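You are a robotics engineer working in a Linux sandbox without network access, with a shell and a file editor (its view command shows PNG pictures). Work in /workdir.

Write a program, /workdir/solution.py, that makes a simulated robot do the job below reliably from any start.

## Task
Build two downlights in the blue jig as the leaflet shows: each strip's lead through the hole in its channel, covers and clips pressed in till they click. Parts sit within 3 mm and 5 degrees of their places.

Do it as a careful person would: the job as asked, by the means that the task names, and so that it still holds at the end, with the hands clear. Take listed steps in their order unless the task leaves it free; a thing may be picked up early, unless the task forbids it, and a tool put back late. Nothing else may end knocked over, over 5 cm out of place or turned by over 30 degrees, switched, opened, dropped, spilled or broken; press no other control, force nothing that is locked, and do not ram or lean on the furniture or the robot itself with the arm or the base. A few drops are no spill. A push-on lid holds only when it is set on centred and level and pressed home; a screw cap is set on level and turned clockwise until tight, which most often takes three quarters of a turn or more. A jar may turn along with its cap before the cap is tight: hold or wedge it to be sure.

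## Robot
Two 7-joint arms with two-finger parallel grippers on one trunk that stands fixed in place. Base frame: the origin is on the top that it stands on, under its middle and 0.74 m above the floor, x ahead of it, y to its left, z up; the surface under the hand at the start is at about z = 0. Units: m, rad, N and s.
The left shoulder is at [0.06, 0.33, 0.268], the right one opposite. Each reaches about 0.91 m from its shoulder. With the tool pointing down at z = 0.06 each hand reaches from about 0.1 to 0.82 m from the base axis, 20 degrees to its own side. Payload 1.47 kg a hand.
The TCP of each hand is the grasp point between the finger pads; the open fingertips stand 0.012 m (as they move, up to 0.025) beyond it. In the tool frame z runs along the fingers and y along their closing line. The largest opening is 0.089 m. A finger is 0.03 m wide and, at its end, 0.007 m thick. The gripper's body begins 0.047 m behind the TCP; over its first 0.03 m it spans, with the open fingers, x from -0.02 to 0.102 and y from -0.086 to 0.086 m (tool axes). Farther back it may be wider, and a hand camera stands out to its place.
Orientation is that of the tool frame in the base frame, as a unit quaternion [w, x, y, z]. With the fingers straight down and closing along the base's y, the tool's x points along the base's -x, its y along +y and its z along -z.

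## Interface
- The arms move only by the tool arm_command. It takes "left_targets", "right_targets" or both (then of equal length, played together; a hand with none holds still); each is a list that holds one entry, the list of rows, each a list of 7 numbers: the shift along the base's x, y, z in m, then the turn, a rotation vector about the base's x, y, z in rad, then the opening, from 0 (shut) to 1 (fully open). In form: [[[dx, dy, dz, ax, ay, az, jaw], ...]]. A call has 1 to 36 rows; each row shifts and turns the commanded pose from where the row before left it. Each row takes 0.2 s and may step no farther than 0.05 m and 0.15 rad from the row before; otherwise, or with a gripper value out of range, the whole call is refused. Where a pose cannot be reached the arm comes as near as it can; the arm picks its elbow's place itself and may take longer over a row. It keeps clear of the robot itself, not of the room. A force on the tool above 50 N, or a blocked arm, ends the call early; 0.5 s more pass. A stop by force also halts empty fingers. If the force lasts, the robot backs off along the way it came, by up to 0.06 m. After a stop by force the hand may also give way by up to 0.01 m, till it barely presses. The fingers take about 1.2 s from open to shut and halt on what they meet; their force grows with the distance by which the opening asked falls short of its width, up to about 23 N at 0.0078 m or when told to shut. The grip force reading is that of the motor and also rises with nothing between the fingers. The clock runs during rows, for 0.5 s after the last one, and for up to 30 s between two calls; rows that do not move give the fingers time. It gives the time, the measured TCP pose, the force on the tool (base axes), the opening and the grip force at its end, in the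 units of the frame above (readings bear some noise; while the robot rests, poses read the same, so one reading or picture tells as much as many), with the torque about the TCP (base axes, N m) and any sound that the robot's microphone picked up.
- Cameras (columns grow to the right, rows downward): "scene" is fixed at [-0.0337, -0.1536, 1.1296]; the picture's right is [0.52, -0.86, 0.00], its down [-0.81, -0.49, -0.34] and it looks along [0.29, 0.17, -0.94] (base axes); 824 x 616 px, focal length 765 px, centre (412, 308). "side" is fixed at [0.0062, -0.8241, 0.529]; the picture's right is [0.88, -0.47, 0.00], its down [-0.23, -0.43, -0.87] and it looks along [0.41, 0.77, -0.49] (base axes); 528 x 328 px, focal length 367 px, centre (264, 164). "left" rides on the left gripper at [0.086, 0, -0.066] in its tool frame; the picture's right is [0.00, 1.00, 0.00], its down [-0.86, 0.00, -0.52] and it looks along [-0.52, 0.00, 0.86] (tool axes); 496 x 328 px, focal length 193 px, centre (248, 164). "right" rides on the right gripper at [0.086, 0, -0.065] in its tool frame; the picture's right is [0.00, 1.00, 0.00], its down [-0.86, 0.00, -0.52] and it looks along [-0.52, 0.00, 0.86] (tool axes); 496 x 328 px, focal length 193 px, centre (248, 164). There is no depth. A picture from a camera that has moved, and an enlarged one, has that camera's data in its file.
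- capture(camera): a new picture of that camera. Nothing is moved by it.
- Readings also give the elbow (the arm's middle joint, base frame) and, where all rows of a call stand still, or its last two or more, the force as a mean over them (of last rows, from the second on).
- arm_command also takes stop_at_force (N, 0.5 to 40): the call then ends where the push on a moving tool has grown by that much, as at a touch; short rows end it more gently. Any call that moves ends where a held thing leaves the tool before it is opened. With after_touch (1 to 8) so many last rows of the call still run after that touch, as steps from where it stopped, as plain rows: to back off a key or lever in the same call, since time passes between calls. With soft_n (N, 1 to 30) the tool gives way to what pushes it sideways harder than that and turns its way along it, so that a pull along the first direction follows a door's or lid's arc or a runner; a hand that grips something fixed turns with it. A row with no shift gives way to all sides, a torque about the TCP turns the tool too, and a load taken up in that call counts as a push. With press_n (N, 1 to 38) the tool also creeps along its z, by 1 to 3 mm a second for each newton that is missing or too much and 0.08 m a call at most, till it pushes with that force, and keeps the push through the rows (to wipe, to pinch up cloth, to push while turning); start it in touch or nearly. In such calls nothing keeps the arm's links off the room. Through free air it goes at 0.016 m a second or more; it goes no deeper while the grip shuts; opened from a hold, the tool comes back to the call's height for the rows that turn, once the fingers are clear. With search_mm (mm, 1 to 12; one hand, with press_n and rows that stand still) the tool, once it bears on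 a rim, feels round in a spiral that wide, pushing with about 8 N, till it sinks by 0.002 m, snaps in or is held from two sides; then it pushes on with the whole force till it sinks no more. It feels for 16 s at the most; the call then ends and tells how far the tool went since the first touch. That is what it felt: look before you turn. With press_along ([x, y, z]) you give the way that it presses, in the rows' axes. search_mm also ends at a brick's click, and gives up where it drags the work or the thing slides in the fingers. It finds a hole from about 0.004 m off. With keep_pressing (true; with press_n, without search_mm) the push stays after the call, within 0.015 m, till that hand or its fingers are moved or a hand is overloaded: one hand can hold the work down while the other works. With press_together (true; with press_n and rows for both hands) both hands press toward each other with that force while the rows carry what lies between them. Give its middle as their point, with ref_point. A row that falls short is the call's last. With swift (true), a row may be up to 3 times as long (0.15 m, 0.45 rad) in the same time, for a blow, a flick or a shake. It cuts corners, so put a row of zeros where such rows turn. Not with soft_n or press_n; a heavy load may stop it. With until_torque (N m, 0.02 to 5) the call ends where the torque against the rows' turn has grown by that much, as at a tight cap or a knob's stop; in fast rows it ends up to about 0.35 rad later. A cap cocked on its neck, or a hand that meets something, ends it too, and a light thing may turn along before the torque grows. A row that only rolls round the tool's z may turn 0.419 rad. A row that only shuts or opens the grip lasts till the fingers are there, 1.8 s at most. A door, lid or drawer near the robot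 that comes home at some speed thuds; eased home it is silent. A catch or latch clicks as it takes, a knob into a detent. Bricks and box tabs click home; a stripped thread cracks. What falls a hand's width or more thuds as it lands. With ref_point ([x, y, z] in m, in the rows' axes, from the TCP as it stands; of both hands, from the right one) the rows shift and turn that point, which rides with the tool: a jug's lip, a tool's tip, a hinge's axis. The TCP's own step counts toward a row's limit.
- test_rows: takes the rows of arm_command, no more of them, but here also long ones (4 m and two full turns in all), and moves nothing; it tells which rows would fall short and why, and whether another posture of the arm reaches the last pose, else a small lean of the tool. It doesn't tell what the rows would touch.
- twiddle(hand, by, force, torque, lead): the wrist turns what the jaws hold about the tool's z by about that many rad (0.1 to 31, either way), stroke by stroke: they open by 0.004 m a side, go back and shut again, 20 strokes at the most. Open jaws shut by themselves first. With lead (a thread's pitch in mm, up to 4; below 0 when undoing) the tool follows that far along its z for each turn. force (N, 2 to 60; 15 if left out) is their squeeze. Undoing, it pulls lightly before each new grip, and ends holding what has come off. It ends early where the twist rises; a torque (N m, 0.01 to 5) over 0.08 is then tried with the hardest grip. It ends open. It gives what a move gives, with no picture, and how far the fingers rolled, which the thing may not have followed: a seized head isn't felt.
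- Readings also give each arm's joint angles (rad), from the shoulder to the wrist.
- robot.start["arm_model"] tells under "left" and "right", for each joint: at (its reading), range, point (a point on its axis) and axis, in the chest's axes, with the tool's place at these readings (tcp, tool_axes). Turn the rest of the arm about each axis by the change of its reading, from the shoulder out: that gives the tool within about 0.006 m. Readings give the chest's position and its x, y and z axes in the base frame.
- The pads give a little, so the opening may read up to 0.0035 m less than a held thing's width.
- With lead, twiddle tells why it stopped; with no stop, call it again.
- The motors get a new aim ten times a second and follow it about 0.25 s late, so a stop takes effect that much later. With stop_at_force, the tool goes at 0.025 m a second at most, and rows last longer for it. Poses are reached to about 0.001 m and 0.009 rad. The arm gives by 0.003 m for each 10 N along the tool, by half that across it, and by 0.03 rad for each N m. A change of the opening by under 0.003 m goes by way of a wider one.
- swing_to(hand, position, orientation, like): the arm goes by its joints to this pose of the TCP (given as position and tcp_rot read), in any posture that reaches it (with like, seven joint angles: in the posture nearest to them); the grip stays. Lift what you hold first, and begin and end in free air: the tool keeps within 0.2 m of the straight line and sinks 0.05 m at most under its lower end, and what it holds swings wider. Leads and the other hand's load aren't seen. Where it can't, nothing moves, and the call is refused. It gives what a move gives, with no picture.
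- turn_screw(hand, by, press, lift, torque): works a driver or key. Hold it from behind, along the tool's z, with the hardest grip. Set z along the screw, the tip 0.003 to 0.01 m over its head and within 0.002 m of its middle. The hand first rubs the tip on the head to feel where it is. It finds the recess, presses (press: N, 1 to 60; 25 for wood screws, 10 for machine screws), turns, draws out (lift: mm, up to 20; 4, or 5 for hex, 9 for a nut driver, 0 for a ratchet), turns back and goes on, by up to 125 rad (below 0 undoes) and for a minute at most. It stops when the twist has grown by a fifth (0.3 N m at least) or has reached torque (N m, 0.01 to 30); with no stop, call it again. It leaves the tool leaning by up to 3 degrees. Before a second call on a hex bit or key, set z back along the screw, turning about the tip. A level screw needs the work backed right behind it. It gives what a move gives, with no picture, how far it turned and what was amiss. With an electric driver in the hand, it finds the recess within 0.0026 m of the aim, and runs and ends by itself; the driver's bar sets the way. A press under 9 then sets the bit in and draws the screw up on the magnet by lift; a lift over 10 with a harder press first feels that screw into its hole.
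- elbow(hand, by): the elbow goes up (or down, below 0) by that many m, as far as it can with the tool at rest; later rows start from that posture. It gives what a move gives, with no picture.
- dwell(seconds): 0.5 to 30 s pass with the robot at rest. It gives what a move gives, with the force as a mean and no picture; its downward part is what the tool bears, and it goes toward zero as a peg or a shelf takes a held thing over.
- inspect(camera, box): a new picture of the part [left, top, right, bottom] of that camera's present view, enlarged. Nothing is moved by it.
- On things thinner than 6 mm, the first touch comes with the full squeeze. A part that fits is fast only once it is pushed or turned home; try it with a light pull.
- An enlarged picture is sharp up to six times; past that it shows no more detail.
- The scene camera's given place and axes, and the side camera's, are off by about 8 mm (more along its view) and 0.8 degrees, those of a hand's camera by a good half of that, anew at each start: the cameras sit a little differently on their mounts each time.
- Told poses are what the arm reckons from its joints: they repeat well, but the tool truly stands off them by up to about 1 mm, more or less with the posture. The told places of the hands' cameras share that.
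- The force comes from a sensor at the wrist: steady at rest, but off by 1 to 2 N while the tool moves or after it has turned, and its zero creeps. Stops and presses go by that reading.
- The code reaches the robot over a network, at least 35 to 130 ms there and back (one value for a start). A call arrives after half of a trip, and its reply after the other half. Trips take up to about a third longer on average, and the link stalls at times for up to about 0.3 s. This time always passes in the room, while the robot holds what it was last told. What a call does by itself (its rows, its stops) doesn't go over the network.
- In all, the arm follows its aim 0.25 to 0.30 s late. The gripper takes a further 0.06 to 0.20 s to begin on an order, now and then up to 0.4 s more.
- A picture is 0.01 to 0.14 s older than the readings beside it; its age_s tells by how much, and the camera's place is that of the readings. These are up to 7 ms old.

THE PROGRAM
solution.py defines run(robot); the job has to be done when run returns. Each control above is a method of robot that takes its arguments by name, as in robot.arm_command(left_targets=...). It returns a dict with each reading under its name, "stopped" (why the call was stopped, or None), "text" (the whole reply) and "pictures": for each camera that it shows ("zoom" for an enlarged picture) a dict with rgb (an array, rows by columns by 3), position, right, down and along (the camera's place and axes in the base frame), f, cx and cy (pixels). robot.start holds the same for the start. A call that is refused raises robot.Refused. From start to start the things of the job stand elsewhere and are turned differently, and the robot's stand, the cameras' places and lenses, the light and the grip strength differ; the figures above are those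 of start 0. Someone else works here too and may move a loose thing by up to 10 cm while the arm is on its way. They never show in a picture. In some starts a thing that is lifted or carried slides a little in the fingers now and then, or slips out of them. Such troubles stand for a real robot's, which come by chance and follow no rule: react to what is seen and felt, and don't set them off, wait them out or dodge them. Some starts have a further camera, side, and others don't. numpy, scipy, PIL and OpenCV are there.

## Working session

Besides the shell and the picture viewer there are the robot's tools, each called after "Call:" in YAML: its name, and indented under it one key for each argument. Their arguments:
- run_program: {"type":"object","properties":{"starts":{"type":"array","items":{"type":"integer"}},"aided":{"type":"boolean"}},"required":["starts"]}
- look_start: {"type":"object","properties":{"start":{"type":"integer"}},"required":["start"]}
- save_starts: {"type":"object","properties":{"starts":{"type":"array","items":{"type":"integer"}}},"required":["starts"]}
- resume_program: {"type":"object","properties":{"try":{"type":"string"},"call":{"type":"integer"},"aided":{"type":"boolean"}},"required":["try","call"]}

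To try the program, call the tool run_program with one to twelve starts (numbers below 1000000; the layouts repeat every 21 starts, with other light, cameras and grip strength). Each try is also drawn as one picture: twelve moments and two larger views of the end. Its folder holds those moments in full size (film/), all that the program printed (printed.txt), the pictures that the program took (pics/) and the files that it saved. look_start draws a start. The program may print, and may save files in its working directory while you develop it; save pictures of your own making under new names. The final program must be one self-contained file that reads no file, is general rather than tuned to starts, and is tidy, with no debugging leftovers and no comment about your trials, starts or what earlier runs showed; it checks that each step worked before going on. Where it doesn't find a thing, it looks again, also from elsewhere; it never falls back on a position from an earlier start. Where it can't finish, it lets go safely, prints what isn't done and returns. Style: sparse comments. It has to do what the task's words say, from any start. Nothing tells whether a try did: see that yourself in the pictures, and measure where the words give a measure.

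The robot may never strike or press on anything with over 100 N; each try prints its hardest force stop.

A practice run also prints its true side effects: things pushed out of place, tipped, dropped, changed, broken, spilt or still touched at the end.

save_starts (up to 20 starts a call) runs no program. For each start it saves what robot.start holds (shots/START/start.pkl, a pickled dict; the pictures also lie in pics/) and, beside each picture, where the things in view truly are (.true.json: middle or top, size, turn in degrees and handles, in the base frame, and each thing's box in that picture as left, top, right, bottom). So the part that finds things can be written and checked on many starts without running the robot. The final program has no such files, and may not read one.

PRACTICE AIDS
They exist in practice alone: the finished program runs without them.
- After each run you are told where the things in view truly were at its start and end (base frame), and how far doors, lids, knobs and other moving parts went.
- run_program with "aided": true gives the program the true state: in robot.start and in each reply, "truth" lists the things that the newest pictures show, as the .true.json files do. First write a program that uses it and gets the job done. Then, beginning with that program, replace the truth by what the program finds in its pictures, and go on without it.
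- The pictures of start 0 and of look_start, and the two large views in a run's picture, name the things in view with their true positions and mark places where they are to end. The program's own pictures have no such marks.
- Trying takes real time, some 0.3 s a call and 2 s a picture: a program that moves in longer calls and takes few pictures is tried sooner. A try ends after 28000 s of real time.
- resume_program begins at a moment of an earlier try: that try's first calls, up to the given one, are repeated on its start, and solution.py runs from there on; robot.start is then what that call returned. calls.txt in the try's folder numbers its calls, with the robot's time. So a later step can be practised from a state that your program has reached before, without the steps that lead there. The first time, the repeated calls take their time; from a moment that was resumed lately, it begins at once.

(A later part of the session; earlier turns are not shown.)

```bash
cd /workdir && cat src/g_plan.py src/i_job.py
```

```text
# ---------------------------------------------------------------- choosing grasps

class Grasp:
    """The tool's pose in a part's frame. Only a firm grasp is used to fit the part."""

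    def __init__(self, tool, width, cost, firm):
        self.tool, self.width, self.cost, self.firm = tool, width, cost, firm


def grasp_family(shape, closing, approach, width, tips, tilts, cost=0.0, firm_below=0.0, per_degree=0.06):
    """Grasps across width mm. Each tip is (x, y, z, cost): where the fingers' end, or its leading corner, comes."""
    family, width = {}, width * MM
    for (*tip, dear), tilt, twin, flip in itertools.product(tips, tilts, TWINS, TWINS):
        frame = pose(np.array(tip) * MM, np.column_stack([cross(closing, approach), closing, approach]))
        tool = twin @ frame @ turn(EY, tilt * DEG) @ pose((np.sign(tilt) * 0.016, 0, -fingertip(width))) @ flip
        total = cost + dear + per_degree * abs(tilt)
        pads = (finger_boxes(width, width - 0.003).only(side).at(tool) for side in ([0], [2]))
        if hand_boxes(width + MM).at(tool).gap(shape.boxes) > 0 and all(pad.gap(shape.boxes) < 0 for pad in pads):
            family[tuple(np.round(tool, 5).flat)] = Grasp(tool, width, total, total < firm_below)
    return list(family.values())


@functools.lru_cache
def grasps(shape):
    def along(y, z, places=(0, 15, 30, 45)):
        return [(x, y, z, 0.05 * x) for x in places] + [(-x, y, z, 0.05 * x) for x in places]

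    tilts, few = (0, 12, -12, 25, -25, 40, -40, 55, -55), (0, 25, -25)
    taper = unit((0, 9.5, -7.5))
    families = {
        HOUSING: [(EY, -EZ, 20, along(0, 37, (0, 15, 25)), tilts, 0, 2),
                  (EY, -EZ, 22.5, along(1.25, 37, (0, 15)), few, 0, 2),
                  (EY, -EZ, 25, along(0, 37, (0, 15)), few, 0, 2),
                  (EY, -EZ, 37, along(26, 49.5, (0, 15)), (0,), 0, 2),
                  (EY, EZ, 82, along(0, 16, (0, 30)), few, 2),
                  (EZ, -EY, 48, along(20, 24, (0, 45)), few, 2)],
        STRIP: [(EY, -EZ, 15, along(0, -6), (0,), 0, 2),
                (EY, -EZ, 15, along(0, -9), tilts[1:], 0, 2),
                (EZ, -EY, 1.6, along(-3, -0.8, (24, 36, 50)), tilts[:7], 1),
                (EX, -EY, 7, [(0, -1, z, 0) for z in (-21, -27, -34, -42)], (0,), 4),
                (EX, -EY, 7, [(0, -1.5, -34, 0)], (-45, -25, 25, 45), 4),
                (EY, EZ, 5, [(x, 0, -27, 0.05 * x) for x in (0, 10)], tilts, 2.5, 0, 0.02),
                (EX, EZ, 7, [(0, y, -27, 0.05 * y) for y in (0, 10)], tilts, 2.5, 0, 0.02),
                (EY, EZ, 15, along(0, 4, (24, 36, 50)), tilts[:7], 2),
                (EZ, -EX, 1.6, [(44, y, -0.8, 0.05 * abs(y)) for y in (-9, 0, 9)], few, 4.5)],
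        REFLECTOR: [(EY, -EZ, 31, along(0, -6), (0,), 0, 2),
                    (EY, -EZ, 31, along(0, -8), tilts[1:], 0.3, 2),
                    (EY, EZ, 31, along(0, -2), few, 2),
                    (EZ, -EY, 21.5, along(-14, -10.75), few, 2),
                    (taper, cross(taper, EX), 32, along(-5.5, -13), few, 2.5),
                    (EY, -EZ, 2, along(14.5, -8, (0, 15, 30, 40)), few, 3.5)],
        COVER: [(EY, -EZ, 37, along(0, -6.5), tilts[:3], 0, 2),
                (EY, -EZ, 37, along(0, -12), tilts[3:], 1),
                (EY, EZ, 37, along(0, -1.5), few, 2),
                (EZ, -EY, 14, along(-5, -7), few, 2)],
        CLIP: [(EY, -EX, 20, [(-3.2, 0, z, 0.1 * abs(z - 4)) for z in (4, 8, 12)], (-55, -62, -48, -69), 0, 9, 0),
               (EY, -EZ, 20, [(x, 0, z, 0.1 * z) for x in (0, 10) for z in (0, 7)], (0,), 0, 9),
               (EY, -EZ, 20, [(x, 0, z, 0.2 * z) for x in (-4, 0, 4) for z in (0, 7)], (15, 30), 0, 9, 0.01),
               (EY, -EX, 20, [(x, 0, z, 0.05 * abs(z - 3) + 0.3 * (x + 3))
                              for x in (-3, -1) for z in range(-15, 25, 3)], (0,), 1),
               (EY, -EX, 20, [(-3.2, 0, z, 0) for z in (-3, 1, 5, 11)], (-35, -22, -10, 10, 22, 35, 50), 1.5, 0, 0.02),
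               (EY, EZ, 20, [(0, 0, 10, 0)], (0, 25), 2),
               (EX, -EY, 9, [(0, y, z, 0.1 * y) for y in (-3, 3) for z in (-13, -1, 10)], few, 2.5),
               (EX, -EY, 5, [(0, y, 21, 0.1 * y) for y in (-3, 3)], (0,), 3),
               (EZ, -EX, 35, [(-3, y, 0, 0.05 * abs(y)) for y in range(-12, 13, 3)], (0,), 3),
               (EZ, -EX, 35, [(-3.2, y, 0, 0) for y in (-4, 0, 4)], tilts[1:7], 3.5, 0, 0.03),
               (EZ, -EY, 35, [(x, -2, 0, 0.05 * abs(x)) for x in (-10, 0, 10)], (0, 25, -25, 45, -45), 4),
               *[(EZ, way, 35, [(*(way * depth + cross(EZ, way) * aside), 0.2 * (3 - depth) + 0.06 * abs(aside))
                                for depth in (0, 3) for aside in (-12, 0, 12)], (0,), 4.5)
                 for way in (rot(EZ * roll * DEG) @ EX for roll in range(15, 180, 15))]]}
    return [grasp for kind in PARTS if kind.name == shape.name
            for family in families[kind] for grasp in grasp_family(shape, *family)]


class Visit:
    """A straight way of an arm from a hover to a goal, where it grips or lets go, and back."""

    def __init__(self, goal, back, opening, cost):
        self.goal, self.back, self.opening, self.cost = goal, back, opening, cost
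        self.arm = self.grasp = self.held = self.hover = self.q = self.target = None

    def before(self, distance):
        return pose(self.back * distance) @ self.goal


def access(goal, width, solid, backs):
    """How the gripper alone can come to a goal and open there, or None."""
    solid = solid.near(goal[:3, 3], 0.26)
    if hand_boxes(width).at(goal).gap(solid, 0.002) < 0.6 * MM:
        return None
    for (spare, outside, cost), back in itertools.product(((7, 3, 0), (4.5, 2, 0.3), (3, 1, 1), (1.8, 0, 3)), backs):
        widest = width + 2 * (spare + outside) * MM
        hand = Boxes.join([finger_boxes(widest, width), palm_boxes(widest).grown(3 * MM)]).at(goal)
        if hand.swept(back * 0.06).gap(solid, 0.002) > 0.6 * MM:
            by_fingers = finger_boxes(width).at(raised(goal, 0.003)).gap(solid, 0.003) / MM
            by_body = palm_boxes(width).only([1]).at(goal).gap(solid, 0.012) / MM
            return Visit(goal, back, width + 2 * spare * MM, cost + 0.5 * (3 - by_fingers) + 0.25 * (12 - by_body))
    return None


def reached(visit, arm, load, solid, other_q=None):
    """A copy of a visit with a hover and a posture for that arm, or None; load is in the tool's frame."""
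    hand = Boxes.join([hand_boxes(visit.opening), load])
    space = arm.space(hand, other_q, solid)
    high = max(0.06, 0.115 - hand.at(visit.goal).lowest())
    clear = (visit.before(d) for d in (high, 0.05, high + 0.03) if hand.at(visit.before(d)).gap(space.solid) > 0.012
             and hand.at(visit.before(0.05)).swept(visit.back * (d - 0.05)).gap(space.solid, 0.002) > MM)
    for hover in itertools.islice(clear, 2):
        q = space.posture(hover, visit.goal)
        if q is not None:
            visit = copy.copy(visit)
            visit.arm, visit.hover, visit.q = arm, hover, q
            visit.cost += 0.1 * abs(q[6]) + 0.4 * abs(q[2]) + 0.3 * q[4] ** 2 + 2 * max(1.1 - q[3], q[3] - 2.8, 0)
            visit.cost += np.interp(space.slack(q), (-0.05, -0.005, 0, 0.015), (4, 2, 0.3, 0)).sum()
            return visit
    return None


def cheapest(options, work_out, limit=math.inf):
    """The cheapest visit that work_out makes of (least cost, *arguments) options, or None."""
    best = None
    for least, *arguments in sorted(options, key=lambda option: option[0]):
        if least > limit - 0.05:
            break
        visit = work_out(*arguments)
        if visit and visit.cost + least < limit:
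            best, limit = visit, visit.cost + least
            best.cost = limit
    return best


class Target:
    """Where a part is to go: a pose in the frame of the thing that takes it, or on the bench."""

    def __init__(self, base, seat, cost=0.0):
        self.base, self.seat, self.cost = base, seat, cost

    @property
    def T(self):
        return self.base.T @ self.seat if self.base else self.seat

    def release(self, load, width):
        """The tool's pose for letting go; the fingers stay above a housing's channel and above the bench."""
        goal = self.T @ inv(load.T)
        if self.base and self.base.shape is HOUSING and load.shape is not CLIP:
            short = 0.049 - finger_boxes(width).at(inv(self.base.T) @ goal).lowest()
            return raised(goal, np.clip(short, 0, {STRIP: 0.033, REFLECTOR: 0.013}.get(load.shape, 0.003)))
        return raised(goal, np.clip(1.2 * MM - finger_boxes(width).at(goal).lowest(), 0, 0.003))


class Planner:
    """Plans for one thing among the others as they now stand."""

    def __init__(self, cell, thing, extra=Boxes.of()):
        self.cell, self.thing, self.shape = cell, thing, thing.shape
        self.solid = Boxes.join([cell.solid(thing), extra])
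        self.suits = functools.lru_cache(None)(
            lambda arm, grasp, *targets: self.put(arm, inv(grasp.tool), grasp.width, targets))
        self.passes = functools.lru_cache(None)(
            lambda arm, grasp, *targets: self.meeting(arm, inv(grasp.tool), grasp.width, targets))

    def put(self, arm, held, width, targets):
        """The visit that sets the part, held at that pose in the tool's frame, on one of the targets."""
        load = Thing(self.shape, held)

        def work_out(target, goal):
            visit = access(goal, width, self.solid, [EZ])
            if visit:
                visit.target = target
                return reached(visit, arm, load.boxes, self.solid)
            return None

        options = []
        for target, twin in itertools.product(targets, TWINS):
            shunned = self.cell.shunned(None, target.T) + self.cell.shunned(None, target.T @ HALF_TURN)
            target = Target(target.base, target.seat @ twin, target.cost + shunned)
            if (target.T @ inv(held))[2, 2] < -0.25:
                options.append((target.cost, target, target.release(load, width)))
        options = sorted(options, key=lambda option: option[0])[:48]
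        return next(filter(None, (cheapest(options[i:i + 4], work_out) for i in range(0, len(options), 4))), None)

    def pick(self, usable=lambda arm, grasp: True, firm=False, limit=math.inf):
        """The cheapest visit that takes the part up with a usable grasp. Where room is short, the fingers come
        leaning or twisted, and set the part straight as they shut."""
        usable = functools.lru_cache(None)(usable)
        body, beside = self.thing.boxes, self.solid.near(self.thing.position, self.shape.radius + 0.05)
        corners = body.corners()

        def snags(back):
            return body.swept(back * 0.05).gap(beside, 0) < body.gap(beside, 0) - 0.002

        @functools.lru_cache(None)
        def way_in(grasp, lean, twist):
            deeper = 0 if self.shape is CLIP else 0.45 * grasp.width * math.sin(abs(lean) * DEG)
            tool, tip = grasp.tool @ pose(EZ * deeper), pose(EZ * (fingertip(grasp.width) - 0.004))
            goal = self.thing.T @ tool @ tip @ turn(EX, lean * DEG) @ inv(tip)
            width = grasp.width + abs(lean) * 0.15 * MM
            if twist:
                goal = pose(self.thing.position) @ turn(EZ, twist * DEG) @ pose(-self.thing.position) @ goal
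                across = (corners - goal[:3, 3]) @ goal[:3, 1]
                goal, width = goal @ pose(EY * (across.min() + across.max()) / 2), round(np.ptp(across), 3)
            if goal[2, 2] > -0.3 or abs(goal[2, 1]) > 0.65 or finger_boxes(width).at(goal).gap(beside, MM) < 0.6 * MM:
                return None
            upward = unit(EZ - goal[2, 1] * goal[:3, 1])
            visit = access(goal, width, self.solid, sorted([upward, -goal[:3, 2]], key=snags))
            if visit:
                visit.grasp, visit.held, visit.cost = grasp, inv(tool), visit.cost + 4 * snags(visit.back)
            return visit

        def work_out(arm, grasp, skew):
            visit = way_in(grasp, *skew)
            visit = visit and reached(visit, arm, self.shape.boxes.at(visit.held), self.solid)
            return visit if visit and usable(arm, grasp) else None

        twists = (0, 8, -8, 16, -16, 24, -24, 32, -32) if self.shape is CLIP and not firm else (0,)
        most = 8 if firm and self.shape in (REFLECTOR, COVER) else 16 if firm or self.shape in (HOUSING, CLIP) else 36
        leans = [lean for lean in (0, 8, -8, 16, -16, 26, -26, 36, -36) if abs(lean) <= most]
        options = []
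        for grasp, arm in itertools.product(grasps(self.shape), self.cell.arms):
            goal = self.thing.T @ grasp.tool
            if (grasp.firm or not firm) and goal[2, 2] < -0.1:
                cost = grasp.cost + self.cell.shunned(arm, goal)
                options += [(cost + 0.15 * abs(lean) + 3 * grasp.width * abs(twist), arm, grasp, (lean, twist))
                            for lean in leans for twist in twists]
        return cheapest(options, work_out, limit)

    def move(self, targets, firm=False, limit=math.inf):
        """A pick after which the same hand can set the part on one of the targets."""
        return self.pick(lambda arm, grasp: self.suits(arm, grasp, *targets), firm, limit)

    def relay(self, targets):
        """A pick after which the other hand can take the part over and set it on one of the targets."""
        return self.pick(lambda arm, grasp: self.passes(arm, grasp, *targets), limit=3 if self.shape is CLIP else 9)

    def meeting(self, giver, held, width, targets, spacing=0.0045):
        """The visits of giver and taker for passing the part to a grasp that suits one of the targets."""
        taker, first = giver.other, inv(held)
        leaving = hand_boxes(width + 0.012, width).at(first).swept(first[:3, 2] * -0.06)
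        fitting = (grasp for grasp in sorted(grasps(self.shape), key=lambda grasp: grasp.cost)
                   if grasp.firm and hand_boxes(grasp.width + 0.014, grasp.width).at(grasp.tool)
                   .swept(grasp.tool[:3, 2] * -0.06).gap(leaving) > spacing
                   and self.suits(taker, grasp, *targets))
        for grasp in itertools.islice(fitting, 4):
            facing = pose(rotation=aligning(unit(first[:3, 2] - grasp.tool[:3, 2]), EY * -giver.side))
            turns = [turn(EZ, yaw * DEG) @ turn(EX, dip * DEG) @ turn(EY, roll * DEG) @ facing
                     for yaw in (0, 30, -30) for dip in (0, 20, -20) for roll in range(0, 360, 30)]
            turns.sort(key=lambda R: sum((R @ tool)[2, 2] - 0.3 * (R @ tool)[2, 0] for tool in (first, grasp.tool)))
            for height, R in itertools.product((0.17, 0.24), turns[:10]):
                T = pose((0.3, 0, height)) @ R
                give = reached(Visit(T @ first, -(T @ first)[:3, 2], width + 0.012, 0),
                               giver, self.shape.boxes.at(held), self.solid)
                if not give or hand_boxes(width).at(give.goal).gap(self.solid) < 0.015:
                    continue
                goal = T @ grasp.tool
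                take = access(goal, grasp.width, self.solid, [-goal[:3, 2]])
< truncated lines 258-262 >
    def press(self):
        """A visit of shut fingertips to the top of the part."""
        def work_out(arm, goal):
            visit = access(goal, 0.0, self.solid, [EZ])
            return visit and reached(visit, arm, Boxes.of(), self.solid)

        top = apply(self.thing.T, EZ * self.shape.corners[:, 2].max()) + EZ * fingertip(0)
        return cheapest([(100 * abs(shift), arm, flat(*top, yaw_of(self.thing.T) + yaw * DEG) @ pose(EX * shift)
                          @ FINGERS_DOWN) for arm in self.cell.arms for yaw in (0, 180, 90, 270)
                         for shift in (0, 0.008, -0.008)], work_out)

    def free_spots(self, shared=False):
        """Clear places on the bench that one arm reaches easily, or if shared both, with their costs."""
        cell = self.cell
        spots = np.array(list(itertools.product(np.arange(0.12, cell.high[0] - 0.12, 0.02),
                                                np.arange(cell.low[1] + 0.12, cell.high[1] - 0.16, 0.02), [0.01])))
        room = self.solid.only(self.solid.centre[:, 2] > 0).distances(spots).min(0)
        near, far = np.sort([np.linalg.norm((spots - arm.chain.shoulder)[:, :2], axis=1) for arm in cell.arms], 0)
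        faults = [self.shape.radius + 0.06 - room, np.abs(near - 0.39) - 0.1, shared * (far - 0.6)]
        costs = 60 * np.maximum(faults, 0).sum(0) + 2 * np.linalg.norm(spots - self.thing.position, axis=1)
        costs[room < 0.04] = math.inf
        for _ in range(6):
            best = costs.argmin()
            if costs[best] < math.inf:
                yield spots[best], costs[best]
            costs[np.linalg.norm(spots - spots[best], axis=1) < 0.1] = math.inf

    def on_bench(self, T, cost, body=None):
        """In a list, a target where the part, turned as in T, just touches the bench, if there is room."""
        body = body or self.shape.boxes
        T = raised(T, -body.at(T).lowest())
        return [Target(None, T, cost)] if body.at(raised(T, 0.016)).gap(self.solid) > 0.015 else []

    def parking(self, seats=None, rack=True, relayed=False):
        """Targets where the part rests, or falls from its edge to rest, so that it can be taken up well again."""
        def ready(T):
            later = copy.copy(self)
            later.thing = Thing(self.shape, T)
            if relayed:
                return later.relay(seats)
            return later.move(seats, True, 1.5) if seats else later.pick(firm=True, limit=1.5)

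        slots = [Target(base, pose((0, y * MM, 0.0536))) for base in self.cell.things for y in (-72, 72, -24, 24)
                 if rack and base.shape is RACK and base.belief > 0.45 and self.shape is STRIP]
        targets = [slot for slot in slots
                   if STRIP.boxes.at(slot.T).gap(self.cell.others(self.thing, slot.base)) > 0.008]
        rest = turn(EY, 90 * DEG) if self.shape is CLIP else pose()
        rolls = {HOUSING: (0,), STRIP: (0,), REFLECTOR: (0, 20, -20)}.get(self.shape, (0, 30, -30, 55, -55))
        for spot, cost in self.free_spots(relayed):
            for yaw in range(0, 360 if self.shape is CLIP else 180, 45):
                frame = flat(*spot, yaw * DEG)
                for later in filter(None, (ready(target.T) for target in self.on_bench(frame @ rest, 0))):
                    for roll in rolls:
                        targets += self.on_bench(frame @ turn(EX, roll * DEG) @ rest,
                                                 5 + cost + later.cost + 0.03 * abs(roll))
            if len(targets) >= 8 * len(rolls):
                break
        return targets

    def anywhere(self, held, width):
        """Targets for laying the part on the bench however it is held."""
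        body = Boxes.join([self.shape.boxes, finger_boxes(width).grown(2 * MM).at(inv(held))])
        return [target for spot, cost in self.free_spots() for yaw in (0, 60, -60, 120, -120)
                for target in self.on_bench(flat(*spot, yaw * DEG) @ FINGERS_DOWN @ held, cost, body)]


# ---------------------------------------------------------------- the job

DETOUR = 2.5


def sits_on(thing, seat):
    offset = (inv(seat.T) @ thing.T)[:3, 3]
    angle = min(apart(thing.T @ twin, seat.T)[1] for twin in TWINS)
    return norm(offset[:2]) < 0.0032 and -0.005 < offset[2] < 0.003 and angle < (15 if thing.shape is CLIP else 6) * DEG


class Fitter:
    """Does the steps of the leaflet in their order."""

    def __init__(self, cell):
        self.cell = cell
        self.open_seats, self.pressed, self.to_lift = {}, [], []

    def seats(self, shape):
        bases = [self.cell.jig] if shape is HOUSING else self.cell.housings()
        return [Target(base, twin @ seat_of(shape)) for base in bases for twin in TWINS]

    def carry(self, thing, targets, firm=False, limit=math.inf):
        """Brings a thing to one of the targets with one hand; tells whether there was a way."""
        visit = Planner(self.cell, thing).move(targets, firm, limit)
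        if visit:
            pick_up(thing, visit)
            set_down(visit.arm, thing, targets)
        return bool(visit)

    def pass_on(self, thing, targets):
        """Brings a thing to one of the targets from hand to hand; tells whether there was a way."""
        visit = Planner(self.cell, thing).relay(targets)
        if visit:
            pick_up(thing, visit)
            hand_over(visit.arm, thing, targets)
            set_down(visit.arm.other, thing, targets)
        return bool(visit)

    def set_aside(self, thing, spots=()):
        """Moves a thing to where it rests the right way up with room round it, or else just into the clear."""
        planner = Planner(self.cell, thing)
        visit = planner.pick()
        if visit:
            spots = spots or planner.parking()
            if not (self.carry(thing, spots, limit=visit.cost + DETOUR) or self.pass_on(thing, spots)):
                pick_up(thing, visit)
                lay_down(visit.arm)
        return bool(visit)

    def forward(self, thing, ease):
        """Brings a thing to an open seat, or to where it can be gripped for that; ease is its cheapest pick's cost."""
        seats = self.open_seats[thing.shape]
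        if self.carry(thing, seats, True, ease + DETOUR):
            return True
        planner = Planner(self.cell, thing)
        on_its_side = thing.shape is STRIP and tilt_of(thing.T) > 40 * DEG
        spots = [] if on_its_side else planner.parking(seats)
        if not spots and self.pass_on(thing, seats):
            return True
        if not spots and not on_its_side:
            spots = planner.parking(seats, relayed=True)
        return self.set_aside(thing, spots)

    def in_the_way(self, shape, seats):
        """Loose things that lie over the seats, or that the housings would shut in; the highest first."""
        room = Boxes.join(shape.boxes.at(seat.T) for seat in seats)
        for thing in sorted(self.cell.loose(), key=lambda thing: -thing.position[2]):
            gap = thing.boxes.gap(room.swept(EZ * 0.05), 0.07)
            if gap < 0.006 or (shape is HOUSING and thing.shape is not HOUSING and gap < 0.06
                               and not Planner(self.cell, thing, room.swept(EZ * 0.02)).pick(limit=3)):
                yield thing

    def secure(self, thing, seat):
        """Counts a thing on its seat as fitted, after pressing it if it has yet to click."""
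        cell = self.cell
        if thing.shape in SNAPPING and not cell.clicked:
            cell.to_check = [thing.position]
            self.pressed.append(seat)
            press(cell, thing)
            if not cell.clicked:
                raise Setback(f"the {thing.shape.name} did not click")
            cell.to_check = []
        cell.clicked, thing.seat = False, seat
        cell.fitted.append(thing)
        self.open_seats[thing.shape].remove(seat)

    def advance(self, shape):
        """Does the next thing toward fitting a part of that shape."""
        cell, seats = self.cell, self.open_seats[shape]
        for thing, seat in itertools.product(cell.loose(shape), seats):
            if sits_on(thing, seat) and (cell.clicked or self.pressed.count(seat) < 2):
                return self.secure(thing, seat)
        candidates = cell.loose(shape)
        for thing in self.in_the_way(shape, seats):
            if thing.shape is shape and Planner(cell, thing).pick():
                candidates = [thing]
                break
            if self.set_aside(thing):
                return None
        ease = {thing: visit.cost for thing in candidates for visit in [Planner(cell, thing).pick()] if visit}
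        if any(self.forward(thing, ease[thing]) for thing in sorted(ease, key=ease.get)):
            return None
        near = solids(candidates)
        for thing in sorted(cell.loose(), key=lambda thing: thing.boxes.gap(near, 0.04)):
            if thing not in candidates and thing.boxes.gap(near, 0.04) < 0.03 and self.set_aside(thing):
                return None
        cell.to_check = [thing.position for thing in candidates]
        raise Setback(f"no {shape.name} can be taken")

    def shift(self, housing, targets):
        """Carries a housing together with what is fitted in it. One that does not arrive is given up."""
        cell = self.cell
        parts = {housing: pose()} | {thing: thing.seat.seat for thing in cell.fitted if thing.seat.base is housing}
        whole = Thing(Shape("housing", solids(parts).at(inv(housing.T)), [(FLANGE, BRIGHT, EZ)]), housing.T, 0.8)
        cell.things = [thing for thing in cell.things if thing not in parts] + [whole]
        try:
            if not self.carry(whole, targets, True):
                raise Setback("no way to shift a housing")
        finally:
            cell.to_check.append(cell.jig.position)
            if whole in cell.things:
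                cell.things = [thing for thing in cell.things if thing is not whole] + list(parts)
                for thing, T in parts.items():
                    thing.T = whole.T @ T
            else:
                cell.fitted = [thing for thing in cell.fitted if thing not in parts]
                for seats in self.open_seats.values():
                    seats[:] = [seat for seat in seats if seat.base is not housing]

    def over_jig(self, thing):
        return (np.abs(apply(inv(self.cell.jig.T), thing.position)[:2]) < (0.11, 0.15)).all()

    def lifted(self):
        return [housing for housing in self.cell.housings() if not self.over_jig(housing)]

    def shut_in(self, shape):
        """Whether no part of that shape is to be had, unless from between or under the housings."""
        def in_channel(thing):
            x, y, z = thing.position
            return z > 0.05 and any(housing.holds([x, y, 0.05], MM) for housing in self.cell.housings())

        return all(self.over_jig(thing) and not in_channel(thing) for thing in self.cell.loose(shape))

    def rescue(self, shape):
        """Does the next thing toward freeing a part that is shut in; the housings wait on the rack meanwhile."""
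        cell = self.cell
        nests = [nest for nest in self.seats(HOUSING) if all(apart(nest.T, h.T)[0] > 0.03 for h in cell.housings())]
        for thing in self.in_the_way(HOUSING, nests):
            if (not self.to_lift or Planner(cell, thing).pick(limit=7)) and self.set_aside(thing):
                return
        if self.to_lift and self.shut_in(shape):
            housing = self.to_lift.pop()
            spots = [Target(rack, flat(0, y * 0.06, 0.0557, side * 20 * DEG))
                     for rack in cell.things if rack.shape is RACK for y in SIDES for side in SIDES]
            self.shift(housing, [spot for spot in spots if HOUSING.boxes.at(raised(spot.T, -0.016)).swept(EZ * 0.1)
                                 .gap(cell.others(spot.base)) > 0.005])
        else:
            self.to_lift = []
            for housing in self.lifted()[:1]:
                self.shift(housing, nests)

    def free_hands(self):
        """Draws both hands back and lays down what they hold."""
        arms = sorted(self.cell.arms, key=lambda arm: arm.load is not None)
        for arm in arms:
            if arm.hover is not None and apart(arm.pose, arm.hover)[0] > 0.005:
                arm.glide(arm.hover, 0.005, stop_at_force=2 * BUMP)
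        for arm in arms:
            if arm.jaw == 0:
                arm.call(self.cell.robot.dwell, seconds=1)
                if arm.opening > 0.0007:
                    lay_down(arm)

    def take_stock(self, shape):
        """Looks at the places where something may have changed, and everywhere if a part is missing then."""
        cell, seen = self.cell, []
        while cell.to_check:
            point = cell.to_check.pop()
            if all(norm((point - other)[:2]) > 0.08 for other in seen):
                seen.append(point)
                cell.look_round(point)
        if (cell.missing() or cell.unsure()) and (seen or not cell.loose(shape)):
            cell.look_everywhere()

    def fit_all(self, shape):
        cell, seats, setbacks = self.cell, self.open_seats.setdefault(shape, self.seats(shape)), []
        for _ in range(36):
            if not seats:
                break
            DEBUG("checkpoint", self)
            try:
                self.free_hands()
                self.take_stock(shape)
                (self.rescue if self.to_lift or self.lifted() else self.advance)(shape)
            except (Setback, cell.robot.Refused) as setback:
                print(f"Trying again: {setback}.")
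                DEBUG("SETBACK", setback)
                setbacks.append(len(seats))
                if shape is not HOUSING and setbacks.count(len(seats)) in (3, 7, 12):
                    self.to_lift = sorted(filter(self.over_jig, cell.housings()), key=lambda housing: -sum(
                        norm(thing.position - housing.position) for thing in cell.loose(shape)))
        return not seats

    def build(self):
        self.cell.explore()
        DEBUG("explored", self.cell)
        for shape in PARTS:
            if not self.fit_all(shape):
                raise Setback(f"a {shape.name} could not be fitted")

    def leave(self):
        """Lets go of everything and takes the hands clear."""
        for step in 2 * [self.free_hands, *(arm.park for arm in self.cell.arms)]:
            with contextlib.suppress(Setback, self.cell.robot.Refused):
                step()

    def undone(self):
        counts = {shape: count - sum(t.shape is shape for t in self.cell.fitted) for shape, count in PARTS.items()}
        return [f"{count} x {shape.name}" for shape, count in counts.items() if count]


def run(robot):
    fitter = Fitter(Cell(robot))
    try:
        fitter.build()
    except (Setback, robot.Refused) as trouble:
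        print(f"Stopped: {trouble}.")
    finally:
        fitter.leave()
        print(f"Not fitted: {', '.join(fitter.undone())}." if fitter.undone() else "Both downlights are built.")
```

```bash
cd /workdir && grep -E 'PLAN clip|SETBACK|REFUSED' runs/024_start135/log.txt | sed -E 's/ +/ /g' | awk '/REFUSED/{if(!r){print substr($0,1,130)}; r=1; next} {r=0; print substr($0,1,150)}' | head -90; sed -n 1,200p src/f_cell.py | grep -n "shunned" -A8 | head -30
```

```text
[148 143s] PLAN clip [202.4 111.1 14.5] yaw -9.9 tilt 90.0 right cost 1.8 width 20 open 34 tooltilt 10 at [ 24.3 0. -14.4]
[257 306s] SETBACK the strip slipped out of its grip
[602 788s] PLAN clip [ 339.5 -288.1 4.5] yaw 129.8 tilt 90.0 right cost 0.4 width 20 open 34 tooltilt 55 at [24.3 0. 15.4]
[627 830s] PLAN clip [418.1 -7.4 4.5] yaw -5.0 tilt 90.0 left cost 1.1 width 20 open 34 tooltilt 0 at [-22.1 0. 3. ]
[655 876s] PLAN clip [ 301.3 -108.1 4.5] yaw -178.9 tilt 90.0 left cost 0.4 width 20 open 34 tooltilt 55 at [-24.3 0. 15.4]
[678 914s] PLAN clip [144.7 392.8 9.1] yaw 86.2 tilt 110.3 left cost 2.5 width 20 open 40 tooltilt 69 at [25.5 0. 11.9]
[687 960s] SETBACK the fingers did not shut on the clip
[721 997s] REFUSED swing_to it found no way there; nothing moved to q=2.36,-1.57,-0.04,2.76,-0.45,2.40,2.10
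[809 1060s] PLAN clip [342.5 -12.8 14.1] yaw 87.4 tilt 121.6 left cost 2.0 width 20 open 34 tooltilt 17 at [-26.1 0. 2.4]
[824 1104s] REFUSED swing_to it found no way there; nothing moved to q=0.38,-0.58,-0.10,2.96,1.50,1.03,-2.37
[854 1151s] PLAN clip [128.8 386. 4.5] yaw 55.6 tilt 90.0 left cost 5.2 width 20 open 43 tooltilt 62 at [22.7 0. 26.6]
[862 1195s] SETBACK the fingers did not get to the clip
[888 1225s] PLAN clip [128.5 385.2 4.5] yaw -85.9 tilt 90.0 left cost 7.5 width 20 open 43 tooltilt 55 at [-24.3 0. 15.4]
[889 1262s] REFUSED swing_to it found no way there; nothing moved to q=0.22,-0.27,-1.42,2.77,-0.06,1.36,-2.84
[898 1271s] SETBACK the left arm found no way
[921 1291s] PLAN clip [128.7 385.2 4.5] yaw 56.1 tilt 90.0 left cost 9.3 width 20 open 43 tooltilt 35 at [-26.5 0. 12.3]
[922 1322s] REFUSED swing_to it found no way there; nothing moved to q=-1.08,-0.54,-0.00,3.01,0.14,1.27,0.16
[931 1333s] SETBACK the left arm found no way
[953 1352s] PLAN clip [128.3 385.1 4.5] yaw 102.4 tilt 90.0 left cost 7.4 width 20 open 40 tooltilt 69 at [20.7 0. 29.7]
[959 1396s] SETBACK the fingers did not get to the clip
[984 1425s] PLAN clip [128.3 385.1 4.5] yaw 100.6 tilt 90.0 left cost 10.3 width 20 open 46 tooltilt 55 at [24.3 0. 15.4]
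[992 1470s] SETBACK the fingers did not get to the clip
[1005 1484s] PLAN clip [128.7 384.8 4.5] yaw -38.4 tilt 90.0 left cost 11.3 width 35 open 52 tooltilt 60 at [22.6 15.2 0. ]
[1010 1525s] SETBACK the fingers have no room at the clip
[1010 1525s] PLAN clip [130.4 380.5 4.5] yaw -73.8 tilt 90.0 left cost 3.9 width 20 open 46 tooltilt 62 at [22.7 0. 26.6]
[1019 1568s] SETBACK the fingers did not shut on the clip
[1045 1593s] PLAN clip [126.4 371.4 4.5] yaw 113.5 tilt 90.0 left cost 7.6 width 20 open 37 tooltilt 69 at [20.7 0. 29.7]
[1046 1629s] REFUSED swing_to it found no way there; nothing moved to q=0.42,-0.95,-1.90,2.61,-0.41,1.59,-2.33
[1050 1633s] SETBACK the left arm found no way
[1072 1653s] PLAN clip [126.7 370.9 4.5] yaw -91.3 tilt 90.0 left cost 10.2 width 20 open 37 tooltilt 69 at [20.7 0. 29.7]
[1073 1689s] REFUSED swing_to it found no way there; nothing moved to q=0.43,-0.93,-1.90,2.61,-0.40,1.58,-2.34
[1078 1694s] SETBACK the left arm found no way
[1101 1717s] PLAN clip [126.6 370.9 4.5] yaw -97.2 tilt 90.0 left cost 12.8 width 35 open 51 tooltilt 60 at [22.6 15.2 0. ]
[1102 1754s] REFUSED swing_to it found no way there; nothing moved to q=1.39,-0.43,-1.75,2.70,-0.38,1.51,-2.83
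[1110 1763s] SETBACK the left arm found no way
[1131 1782s] PLAN clip [126.6 371. 4.5] yaw 80.5 tilt 90.0 left cost 12.7 width 20 open 37 tooltilt 69 at [-20.7 0. 29.7]
[1132 1818s] REFUSED swing_to it found no way there; nothing moved to q=0.43,-0.94,-1.90,2.61,-0.40,1.58,-2.34
[1140 1826s] SETBACK the left arm found no way
[1161 1848s] PLAN clip [126.4 371. 4.5] yaw -86.4 tilt 90.0 left cost 15.3 width 35 open 52 tooltilt 30 at [27.2 1.8 0. ]
[1162 1879s] REFUSED swing_to it found no way there; nothing moved to q=0.11,-1.01,-0.90,3.06,-0.56,1.50,0.54
[1171 1890s] SETBACK the left arm found no way
[1194 1909s] PLAN clip [126.3 371. 4.5] yaw -88.0 tilt 90.0 left cost 15.3 width 35 open 51 tooltilt 60 at [-22.6 -15.2 0. ]
[1195 1946s] REFUSED swing_to it found no way there; nothing moved to q=1.37,-0.49,-1.74,2.69,-0.41,1.53,-2.79
[1203 1954s] SETBACK the left arm found no way
[1226 1978s] PLAN clip [126.6 370.8 4.5] yaw -94.9 tilt 90.0 left cost 15.2 width 20 open 37 tooltilt 69 at [20.7 0. 29.7]
[1227 2010s] REFUSED swing_to it found no way there; nothing moved to q=0.43,-0.93,-1.90,2.62,-0.40,1.58,-2.34
[1236 2024s] SETBACK the left arm found no way
[1258 2043s] PLAN clip [126.6 370.8 4.5] yaw 66.6 tilt 90.0 left cost 17.8 width 35 open 51 tooltilt 60 at [-22.6 -15.2 0. ]
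[1259 2080s] REFUSED swing_to it found no way there; nothing moved to q=1.37,-0.49,-1.74,2.69,-0.41,1.53,-2.78
[1267 2088s] SETBACK the left arm found no way
[1291 2112s] PLAN clip [126.3 371. 4.5] yaw 113.5 tilt 90.0 left cost 17.8 width 35 open 52 tooltilt 30 at [27.2 1.8 0. ]
[1292 2144s] REFUSED swing_to it found no way there; nothing moved to q=0.11,-1.01,-0.91,3.06,-0.57,1.50,0.54
[1301 2154s] SETBACK the left arm found no way
[1325 2175s] PLAN clip [126.4 370.9 4.5] yaw -53.3 tilt 90.0 left cost 17.6 width 20 open 37 tooltilt 69 at [-20.7 0. 29.7]
[1326 2212s] REFUSED swing_to it found no way there; nothing moved to q=0.43,-0.94,-1.90,2.61,-0.41,1.59,-2.34
[1334 2220s] SETBACK the left arm found no way
[1358 2244s] PLAN clip [126.2 371.1 4.5] yaw 130.1 tilt 90.0 left cost 20.3 width 35 open 52 tooltilt 30 at [27.2 1.8 0. ]
[1359 2275s] REFUSED swing_to it found no way there; nothing moved to q=0.11,-1.01,-0.91,3.06,-0.57,1.50,0.55
[1368 2286s] SETBACK the left arm found no way
[1389 2304s] PLAN clip [126.4 371. 4.5] yaw -95.8 tilt 90.0 left cost 20.3 width 35 open 51 tooltilt 60 at [22.6 15.2 0. ]
[1390 2342s] REFUSED swing_to it found no way there; nothing moved to q=1.37,-0.49,-1.74,2.69,-0.41,1.53,-2.78
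[1398 2350s] SETBACK the left arm found no way
[1420 2373s] PLAN clip [126.5 370.8 4.5] yaw 53.8 tilt 90.0 left cost 20.2 width 20 open 37 tooltilt 69 at [-20.7 0. 29.7]
[1421 2410s] REFUSED swing_to it found no way there; nothing moved to q=0.43,-0.94,-1.90,2.61,-0.41,1.58,-2.34
[1428 2418s] SETBACK the left arm found no way
[1451 2441s] PLAN clip [126.4 371.1 4.5] yaw -84.1 tilt 90.0 left cost 22.8 width 35 open 52 tooltilt 30 at [-27.2 -1.8 0. ]
[1451 2441s] REFUSED swing_to it found no way there; nothing moved to q=0.11,-1.01,-0.90,3.06,-0.56,1.50,0.54
[1460 2482s] SETBACK the left arm found no way
[1482 2501s] PLAN clip [126.3 370.9 4.5] yaw 97.7 tilt 90.0 left cost 22.8 width 35 open 51 tooltilt 60 at [22.6 15.2 0. ]
[1483 2537s] REFUSED swing_to it found no way there; nothing moved to q=1.40,-0.43,-1.75,2.70,-0.37,1.51,-2.83
[1491 2546s] SETBACK the left arm found no way
[1513 2568s] PLAN clip [126.4 371.1 4.5] yaw -86.8 tilt 90.0 left cost 22.7 width 20 open 37 tooltilt 69 at [-20.7 0. 29.7]
[1514 2605s] REFUSED swing_to it found no way there; nothing moved to q=0.43,-0.94,-1.90,2.61,-0.41,1.59,-2.33
[1519 2610s] SETBACK the left arm found no way
[1543 2634s] PLAN clip [126.6 370.8 4.5] yaw 15.6 tilt 90.0 left cost 25.3 width 35 open 51 tooltilt 60 at [-22.6 -15.2 0. ]
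[1544 2671s] REFUSED swing_to it found no way there; nothing moved to q=1.37,-0.49,-1.74,2.69,-0.41,1.53,-2.78
[1552 2680s] SETBACK the left arm found no way
 DEBUG("SETBACK", setback)
 if _N[3] >= MAX_SETBACKS: raise RuntimeError("enough setbacks")
46:    def shunned(self, arm, T):
47-        """An added cost for a grasp or a target like one that has been tried before."""
48-        return sum(1.5 + (arm is by) for by, before in self.tried
49-                   if norm((T - before)[:3, 3]) < 0.012 and apart(T, before)[1] < 10 * DEG)
50-
51-    def inside(self, point):
52-        return (point[:2] > self.low).all() and (point[:2] < self.high).all()
53-
54-    def widen(self, picture, doubt):
```

```bash
cd /workdir && cat src/f_cell.py; grep -n "class Chain" -A95 src/*.py | cut -d- -f3- | head -110
```

```text
# ---------------------------------------------------------------- the work cell and what is known of it

def aimed(eye, target, heading):
    """A camera at eye that looks at target, with the top of its picture toward heading."""
    level = rot(EZ * heading) @ np.array([-EY, -EX, -EZ]).T
    return pose(eye, aligning(-EZ, unit(target - eye)) @ level)


class Cell:
    """The robot, the bench and the things on it. Walls stand at the bench's left and far edges."""

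    def __init__(self, robot):
        self.robot, self.state = robot, robot.start
        self.random = np.random.default_rng(0)
        self.arms = [Arm(self, name) for name in HANDS]
        feet = [ARM_FOOT.at(pose(arm.chain.shoulder * [1, 1, 0])) for arm in self.arms]
        self.stand = Thing(Shape("stand", Boxes.join([STAND, *feet])), pose())
        links = np.vstack([arm.chain.body(arm.q)[1][:, :2] for arm in self.arms])
        self.low, self.high = links.min(0) - 0.06, links.max(0) + 0.06
        self.things, self.fitted, self.unseen, self.jig = [self.stand], [], [], None
        self.tried, self.to_check, self.clicked = [], [], False

    def solid(self, *without):
        x, y = self.high / MM + 10
        room = Boxes.of((-2000, 2000, -2000, 2000, -500, 0), (x, x + 500, -2000, 2000, 0, 2000),
                        (-2000, 2000, y, y + 500, 0, 2000), *self.unseen)
        return Boxes.join([room.at(pose(EZ * -1e-4)), self.others(*without)])

    def others(self, *without):
        return solids(thing for thing in self.things if thing not in without)

    def loose(self, shape=None):
        return [t for t in self.things if t.shape in PARTS and t not in self.fitted and shape in (None, t.shape)]

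    def housings(self):
        return [thing for thing in self.fitted if thing.shape is HOUSING]

    def missing(self):
        return [shape for shape in PARTS if lacks(self.things, shape)]

    def unsure(self):
        return [thing for thing in self.loose() if thing.look is not thing.shape and thing.belief < 0.8]

    def shunned(self, arm, T):
        """An added cost for a grasp or a target like one that has been tried before."""
        return sum(1.5 + (arm is by) for by, before in self.tried
                   if norm((T - before)[:3, 3]) < 0.012 and apart(T, before)[1] < 10 * DEG)

    def inside(self, point):
        return (point[:2] > self.low).all() and (point[:2] < self.high).all()

    def widen(self, picture, doubt):
        for corner in mat_corners(picture):
            self.low, self.high = np.minimum(self.low, corner + doubt), np.maximum(self.high, corner - doubt)

    def choose_rests(self):
        for arm in self.arms:
            space = arm.space(hand_boxes(FULL_OPENING))
            postures = [np.array([arm.side * bearing * DEG * arm.chain.axes[0, 2], -0.6, 0, 2.2, 0, 1.54, 0])
                        for bearing in (45, 35, 25, 15, 5)]
            arm.rest = max(postures, key=lambda q: min(*space.slack(q), 0.004))

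    def go_to_view(self, arms, cameras):
        """Brings one of the arms' cameras to the first of some poses that it can take, and returns that arm."""
        hand = hand_boxes(FULL_OPENING)
        spaces = {arm: arm.space(hand) for arm in arms}
        failures = 0
        for camera, arm in itertools.product(cameras, arms):
            T = camera @ inv(arm.mount)
            q = spaces[arm].posture(T) if hand.at(T).gap(spaces[arm].solid, 0.03) > 0.025 else None
            if q is None or q[3] > 2.85:
                continue
            try:
                arm.other.park()
                arm.swing(q, T)
                arm.grip(FULL_OPENING)
                return arm
            except Setback:
                failures += 1
                if failures == 2:
                    break
        return None

    def overview(self, x, y, height=0.38, aside=(0, 0)):
        """A wide picture of a place from above, or from as near to that as an arm can come; in a list."""
        target = np.array([x, y, 0])
        arms = sorted(self.arms, key=lambda arm: abs(norm(target - arm.chain.shoulder * [1, 1, 0]) - 0.3))
        bearing = math.atan2(y - arms[0].chain.shoulder[1], x - arms[0].chain.shoulder[0])
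        shifts = [np.zeros(3)] + [rot(EZ * (bearing + a * DEG)) @ EX * far
                                  for far in (0.06, 0.12, 0.2) for a in (0, 50, -50, 100, -100, 180)]
        cameras = [aimed(target + [*aside, height] + shift, target, heading)
                   for shift in shifts for heading in (bearing / 2, bearing + 1.2, bearing - 1.2)]
        arm = self.go_to_view(arms, cameras)
        return [arm.panorama()] if arm else []

    def tour(self, aside=(0, 0)):
        """Pictures of the whole bench."""
        pictures = []
        for far, left in ((0, 2), (0, 3), (0, 4), (1, 4), (1, 3), (1, 2), (1, 1), (1, 0), (0, 0), (0, 1)):
            y = np.linspace(self.low[1] + 0.17, self.high[1] - 0.17, 5)[left]
            for picture in self.overview(self.high[0] - 0.26 if far else 0.2, y, aside=aside):
                self.widen(picture, 0.012)
                self.choose_rests()
                pictures.append(picture)
        return pictures

    def calibrate(self, arm):
        """Finds how a hand's camera sits on its mount, by looking at the jig from several sides."""
        pictures, fits = [], []
        for bearing, lean, distance, aside, ahead in (
                (60, 31, 0.24, 0, 0), (0, 10, 0.26, 0.13, 0), (0, 10, 0.26, -0.13, 0), (-60, 31, 0.36, 0, 0.08),
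                (-125, 31, 0.22, 0, 0.03), (-150, 20, 0.33, 0, 0.04), (-90, 25, 0.27, 0, 0.03), (25, 25, 0.3, 0, 0.03),
                (-40, 20, 0.25, 0, 0.02)):
            frame = flat(*self.jig.position, bearing * DEG * arm.side)
            target = apply(frame, [ahead, aside * arm.side, 0.03])
            away = frame[:3, :3] @ rot(EY * lean * DEG) @ EZ
            cameras = [aimed(target + away * (distance + more), target, yaw_of(frame)) for more in (0, 0.04)]
            if len(pictures) < 6 and self.go_to_view([arm], cameras):
                pictures.append(arm.close_up(apply(self.jig.T, ring(-70, 70, -115, 115, 36) * MM)))
        for reach, shifts in ((0.012, (0, -0.016, 0.016)), (0.006, (0,)), (0.002, (0,))):
            guesses = [pose(shift) @ self.jig.T for shift in itertools.product(shifts, repeat=3)]
            fits = [(picture, fit) for picture in pictures for fit in itertools.islice(filter(
                lambda fit: fit.support > 0.7, (fit_pose(JIG, T, [picture], reach=reach) for T in guesses)), 1)]
            if fits:
                arm.correction[:], self.jig.T = solve_mount(*zip(*fits))
        if len(fits) < 3:
            raise Setback(f"the {arm.name} camera could not be calibrated on the jig")

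    def explore(self):
        """Learns the bench, the jig, the cameras' mounts and all things. Till then the hands keep high."""
        for shot in self.robot.start["pictures"].values():
            if shot["along"][2] < -0.7:
                self.widen(Picture(shot, pose(), Boxes.of()), 0.03)
        far, low_things = self.high[0] / MM, (-200, 2000, -2000, 2000, 0, 80)
        self.unseen = [low_things, (far - 130, 2000, -2000, 2000, 0, 260), (far - 200, 2000, -2000, 2000, 0, 170)]
        self.choose_rests()
        pictures = self.tour()
        jig, match = max((spot_jig(picture) for picture in pictures), key=lambda spot: spot[1], default=(None, 0))
        if match < 0.4:
            raise Setback("the jig was not found")
        self.jig = Thing(JIG, jig)
        self.things = [self.stand, self.jig] + find_furniture(pictures, self.low, self.high)
        if any(thing.shape is LEAFLET for thing in self.things):
            self.unseen = [low_things]
        for arm in self.arms[::-1]:
            self.calibrate(arm)
        self.low = self.high = self.jig.position[:2]
        for picture in pictures:
            self.widen(picture, 0.012)
        self.things = [self.stand, self.jig] + find_furniture(pictures, self.low, self.high)
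        self.unseen.remove(low_things)
        self.update(pictures, [])
        self.look_closer()

    def update(self, pictures, suspects):
        """Forgets the suspect things whose places the pictures show, and finds whatever is then lacking."""
        def times_shown(thing):
            screen = self.others(thing).grown(-0.003)
            return sum(picture.shows(thing.boxes.corners(), screen).mean() for picture in pictures)

        stale = [thing for thing in suspects if times_shown(thing) > 1.2]
        for new, old in itertools.product(find_furniture(pictures, self.low, self.high, self.things), self.things):
            moved = apart(new.T, old.T)[0]
            if new.shape is old.shape in (RACK, HOLDER) and moved < 0.15 and new.belief > (
                    0.5 if moved > 0.008 else old.belief):
                old.T, old.belief = new.T, new.belief
        self.things = [thing for thing in self.things if thing not in stale]
        DEBUG("update", self, pictures, stale)
        self.things += find_sunk(pictures, self.things, self.housings())
        plain, doubtful = find_parts(pictures, self.things, self.inside, stale)
        self.things += plain
        hints = stale + doubtful + [Thing(STRIP, housing.T @ twin @ seat_of(STRIP) @ turn(EX, roll))
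                                    for housing in self.housings() for twin in TWINS for roll in (0, math.pi)]
        while strays := find_strays(pictures, self.things, self.inside, hints):
            self.things += strays
        self.things += find_clips(pictures, self.things, self.inside)

    def look_round(self, point, count=3, aside=0.09, height=0.3):
        """Finds the loose parts near a point anew."""
        bearings = (self.random.random() + np.arange(count)) * 2 * math.pi / count
        pictures = [picture for a in bearings
                    for picture in self.overview(*point[:2], height, (aside * math.cos(a), aside * math.sin(a)))]
        self.update(pictures, [thing for thing in self.loose() if norm((thing.position - point)[:2]) < 0.2])

    def look_closer(self):
        for thing in self.unsure():
            self.look_round(thing.position)

    def look_everywhere(self):
        """Tours the bench, looks closer at unsure finds, and under the housings' rims if a part is still missing."""
        self.update(self.tour(self.random.uniform(-0.06, 0.06, 2)), self.loose())
        self.look_closer()
        if self.missing():
            self.look_round(self.jig.position, 8, 0.18, 0.26)
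src/b_shapes.py:275:class Chain:
    """Kinematics of one arm."""

    def __init__(self, start, hand):
        model = start["arm_model"][hand]
        chest = pose(start["chest position"], rot(rotvec(np.array(start["chest axes"]).T)))
        self.at = np.array(model["at"])
        margin = np.array([0.15, 0.1, 0.15, 0.06, 0.15, 0.12, 0.2])
        self.low, self.high = np.array(model["range"]).T + [margin, -margin]
        self.low[5], self.high[5] = 0.12, 2.4  # the wrist neither flips nor folds
        points = apply(chest, model["point"])
        self.axes = np.array([unit(chest[:3, :3] @ a) for a in model["axis"]])
        self.lines = np.array([[[*point, 1], [*axis, 0]] for point, axis in zip(points, self.axes)]).transpose(0, 2, 1)
        self.twists = np.zeros((7, 4, 4))
        for twist, point, axis in zip(self.twists, points, self.axes):
            twist[:3] = cross(axis, np.array([EX, EY, EZ, -point])).T
        u, _, v = np.linalg.svd(np.array(model["tool_axes"]).T)
        self.tool = chest @ pose(model["tcp"], u @ v)
        self.shoulder = points[0]

    def forward(self, q):
        """The tool's pose, and a point on each joint's axis and its direction."""
        change = (q - self.at)[:, None, None]
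        links = np.eye(4) + np.sin(change) * self.twists + (1 - np.cos(change)) * (self.twists @ self.twists)
        for span in (1, 2, 4):
            links[span:] = links[:-span] @ links[span:]
        lines = links[:, :3] @ self.lines
        return links[6] @ self.tool, lines[..., 0], lines[..., 1]

    def solve(self, goal, q, swivel=None):
        """Joint angles for a tool pose, from q on; swivel is the wished roll of the upper arm."""
        q = np.clip(q, self.low, self.high)
        last = math.inf
        for i in range(30):
            T, points, axes = self.forward(q)
            error = np.concatenate([goal[:3, 3] - T[:3, 3], 0.3 * rotvec(goal[:3, :3] @ T[:3, :3].T)])
            pull = np.zeros(7)
            if swivel is not None and i < 5:
                pull[2] = swivel - q[2]
            elif norm(error) < 5e-4:
                return q
            elif i > 7 and norm(error) > 0.93 * last:
                break
            last = norm(error)
            J = np.vstack([cross(axes, T[:3, 3] - points).T, 0.3 * axes.T])
            for _ in range(2):
                step = pull + J.T @ np.linalg.solve(J @ J.T + 2e-4 * np.eye(6), error - J @ pull)
                stuck = ((q <= self.low) & (step < 0)) | ((q >= self.high) & (step > 0))
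                if not stuck.any():
                    break
                J[:, stuck] = 0
            q = np.clip(q + step * min(1, 0.6 / (np.abs(step).max() + 1e-9)), self.low, self.high)
        return None

    def postures(self, goal):
        """Postures that reach a tool pose, the plain elbow-up one first."""
        wrist = goal[:3, 3] - 0.247 * goal[:3, 2] - self.shoulder
        if norm(wrist) > 0.715:
            return
        bearing = math.atan2(wrist[1], wrist[0]) * self.axes[0, 2]
        for swivel, roll in ((0, 0), (0, 1.3), (0, -1.3), (0.7, 0), (-0.7, 0), (1.4, 0), (-1.4, 0),
                             (0, 2.7), (0, -2.7)):
            q = np.array([bearing - swivel, -0.3, swivel, 2.3, roll, 1.1, 0])
            T, _, axes = self.forward(q)
            M = T[:3, :3].T @ goal[:3, :3]
            q[6] = math.atan2(M[1, 0] - M[0, 1], M[0, 0] + M[1, 1]) * (axes[6] @ T[:3, 2])
            q = self.solve(goal, q, swivel)
            if q is not None and q[3] > 0.65:
                yield q

    def stages(self, a, b):
        """Splits a swing into parts in which the tool keeps near a straight line."""
        shares = np.linspace(0, 1, 7)[:, None]
        path = np.array([self.forward(q)[0][:3, 3] for q in a + shares * (b - a)])
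        stray = np.linalg.norm(path - path[0] - shares * (path[-1] - path[0]), axis=1).max()
        if stray < 0.14 and path[:, 2].min() > path[[0, -1], 2].min() - 0.03:
            return [b]
        return self.stages(a, (a + b) / 2) + self.stages((a + b) / 2, b)

    def body(self, q):
        """The tool's pose, and spheres (centres, radii) round the links from the shoulder out."""
        T, p, a = self.forward(q)
        upper, fore = p[2] - p[1], a[4] * np.sign(a[4] @ (p[3] - p[4]))
        shoulder, elbow, wrist = a[[1, 3, 5]] * [[1], [-1], [-1]] * self.axes[0, 2]
        spheres = [(p[1], 0.064), (p[1] + 0.09 * shoulder, 0.064), (p[1] + 0.09 * shoulder + 0.3 * upper, 0.058),
                   (p[1] + 0.5 * upper + 0.03 * shoulder, 0.064), (p[1] + 0.75 * upper, 0.056),
                   (p[1] + 0.95 * upper - 0.02 * elbow, 0.052), (p[3] - 0.02 * elbow, 0.062),
                   (p[3] + 0.03 * elbow, 0.052), (p[3] + 0.08 * elbow, 0.058),
                   (p[4] + 0.29 * fore + 0.07 * elbow, 0.058),
                   (p[4] + 0.27 * fore, 0.058), (p[4] + 0.22 * fore, 0.052), (p[4] + 0.17 * fore, 0.052),
                   (p[4] + 0.11 * fore + 0.04 * wrist, 0.046), (p[4] + 0.05 * fore + 0.06 * wrist, 0.038),
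                   (p[4] + 0.04 * wrist, 0.046), (p[4] - 0.005 * wrist, 0.05)]
        spheres += [(T[:3, 3] - back * T[:3, 2], 0.046) for back in (0.26, 0.215, 0.17)]
        return T, np.array([s[0] for s in spheres]), np.array([s[1] for s in spheres])
```

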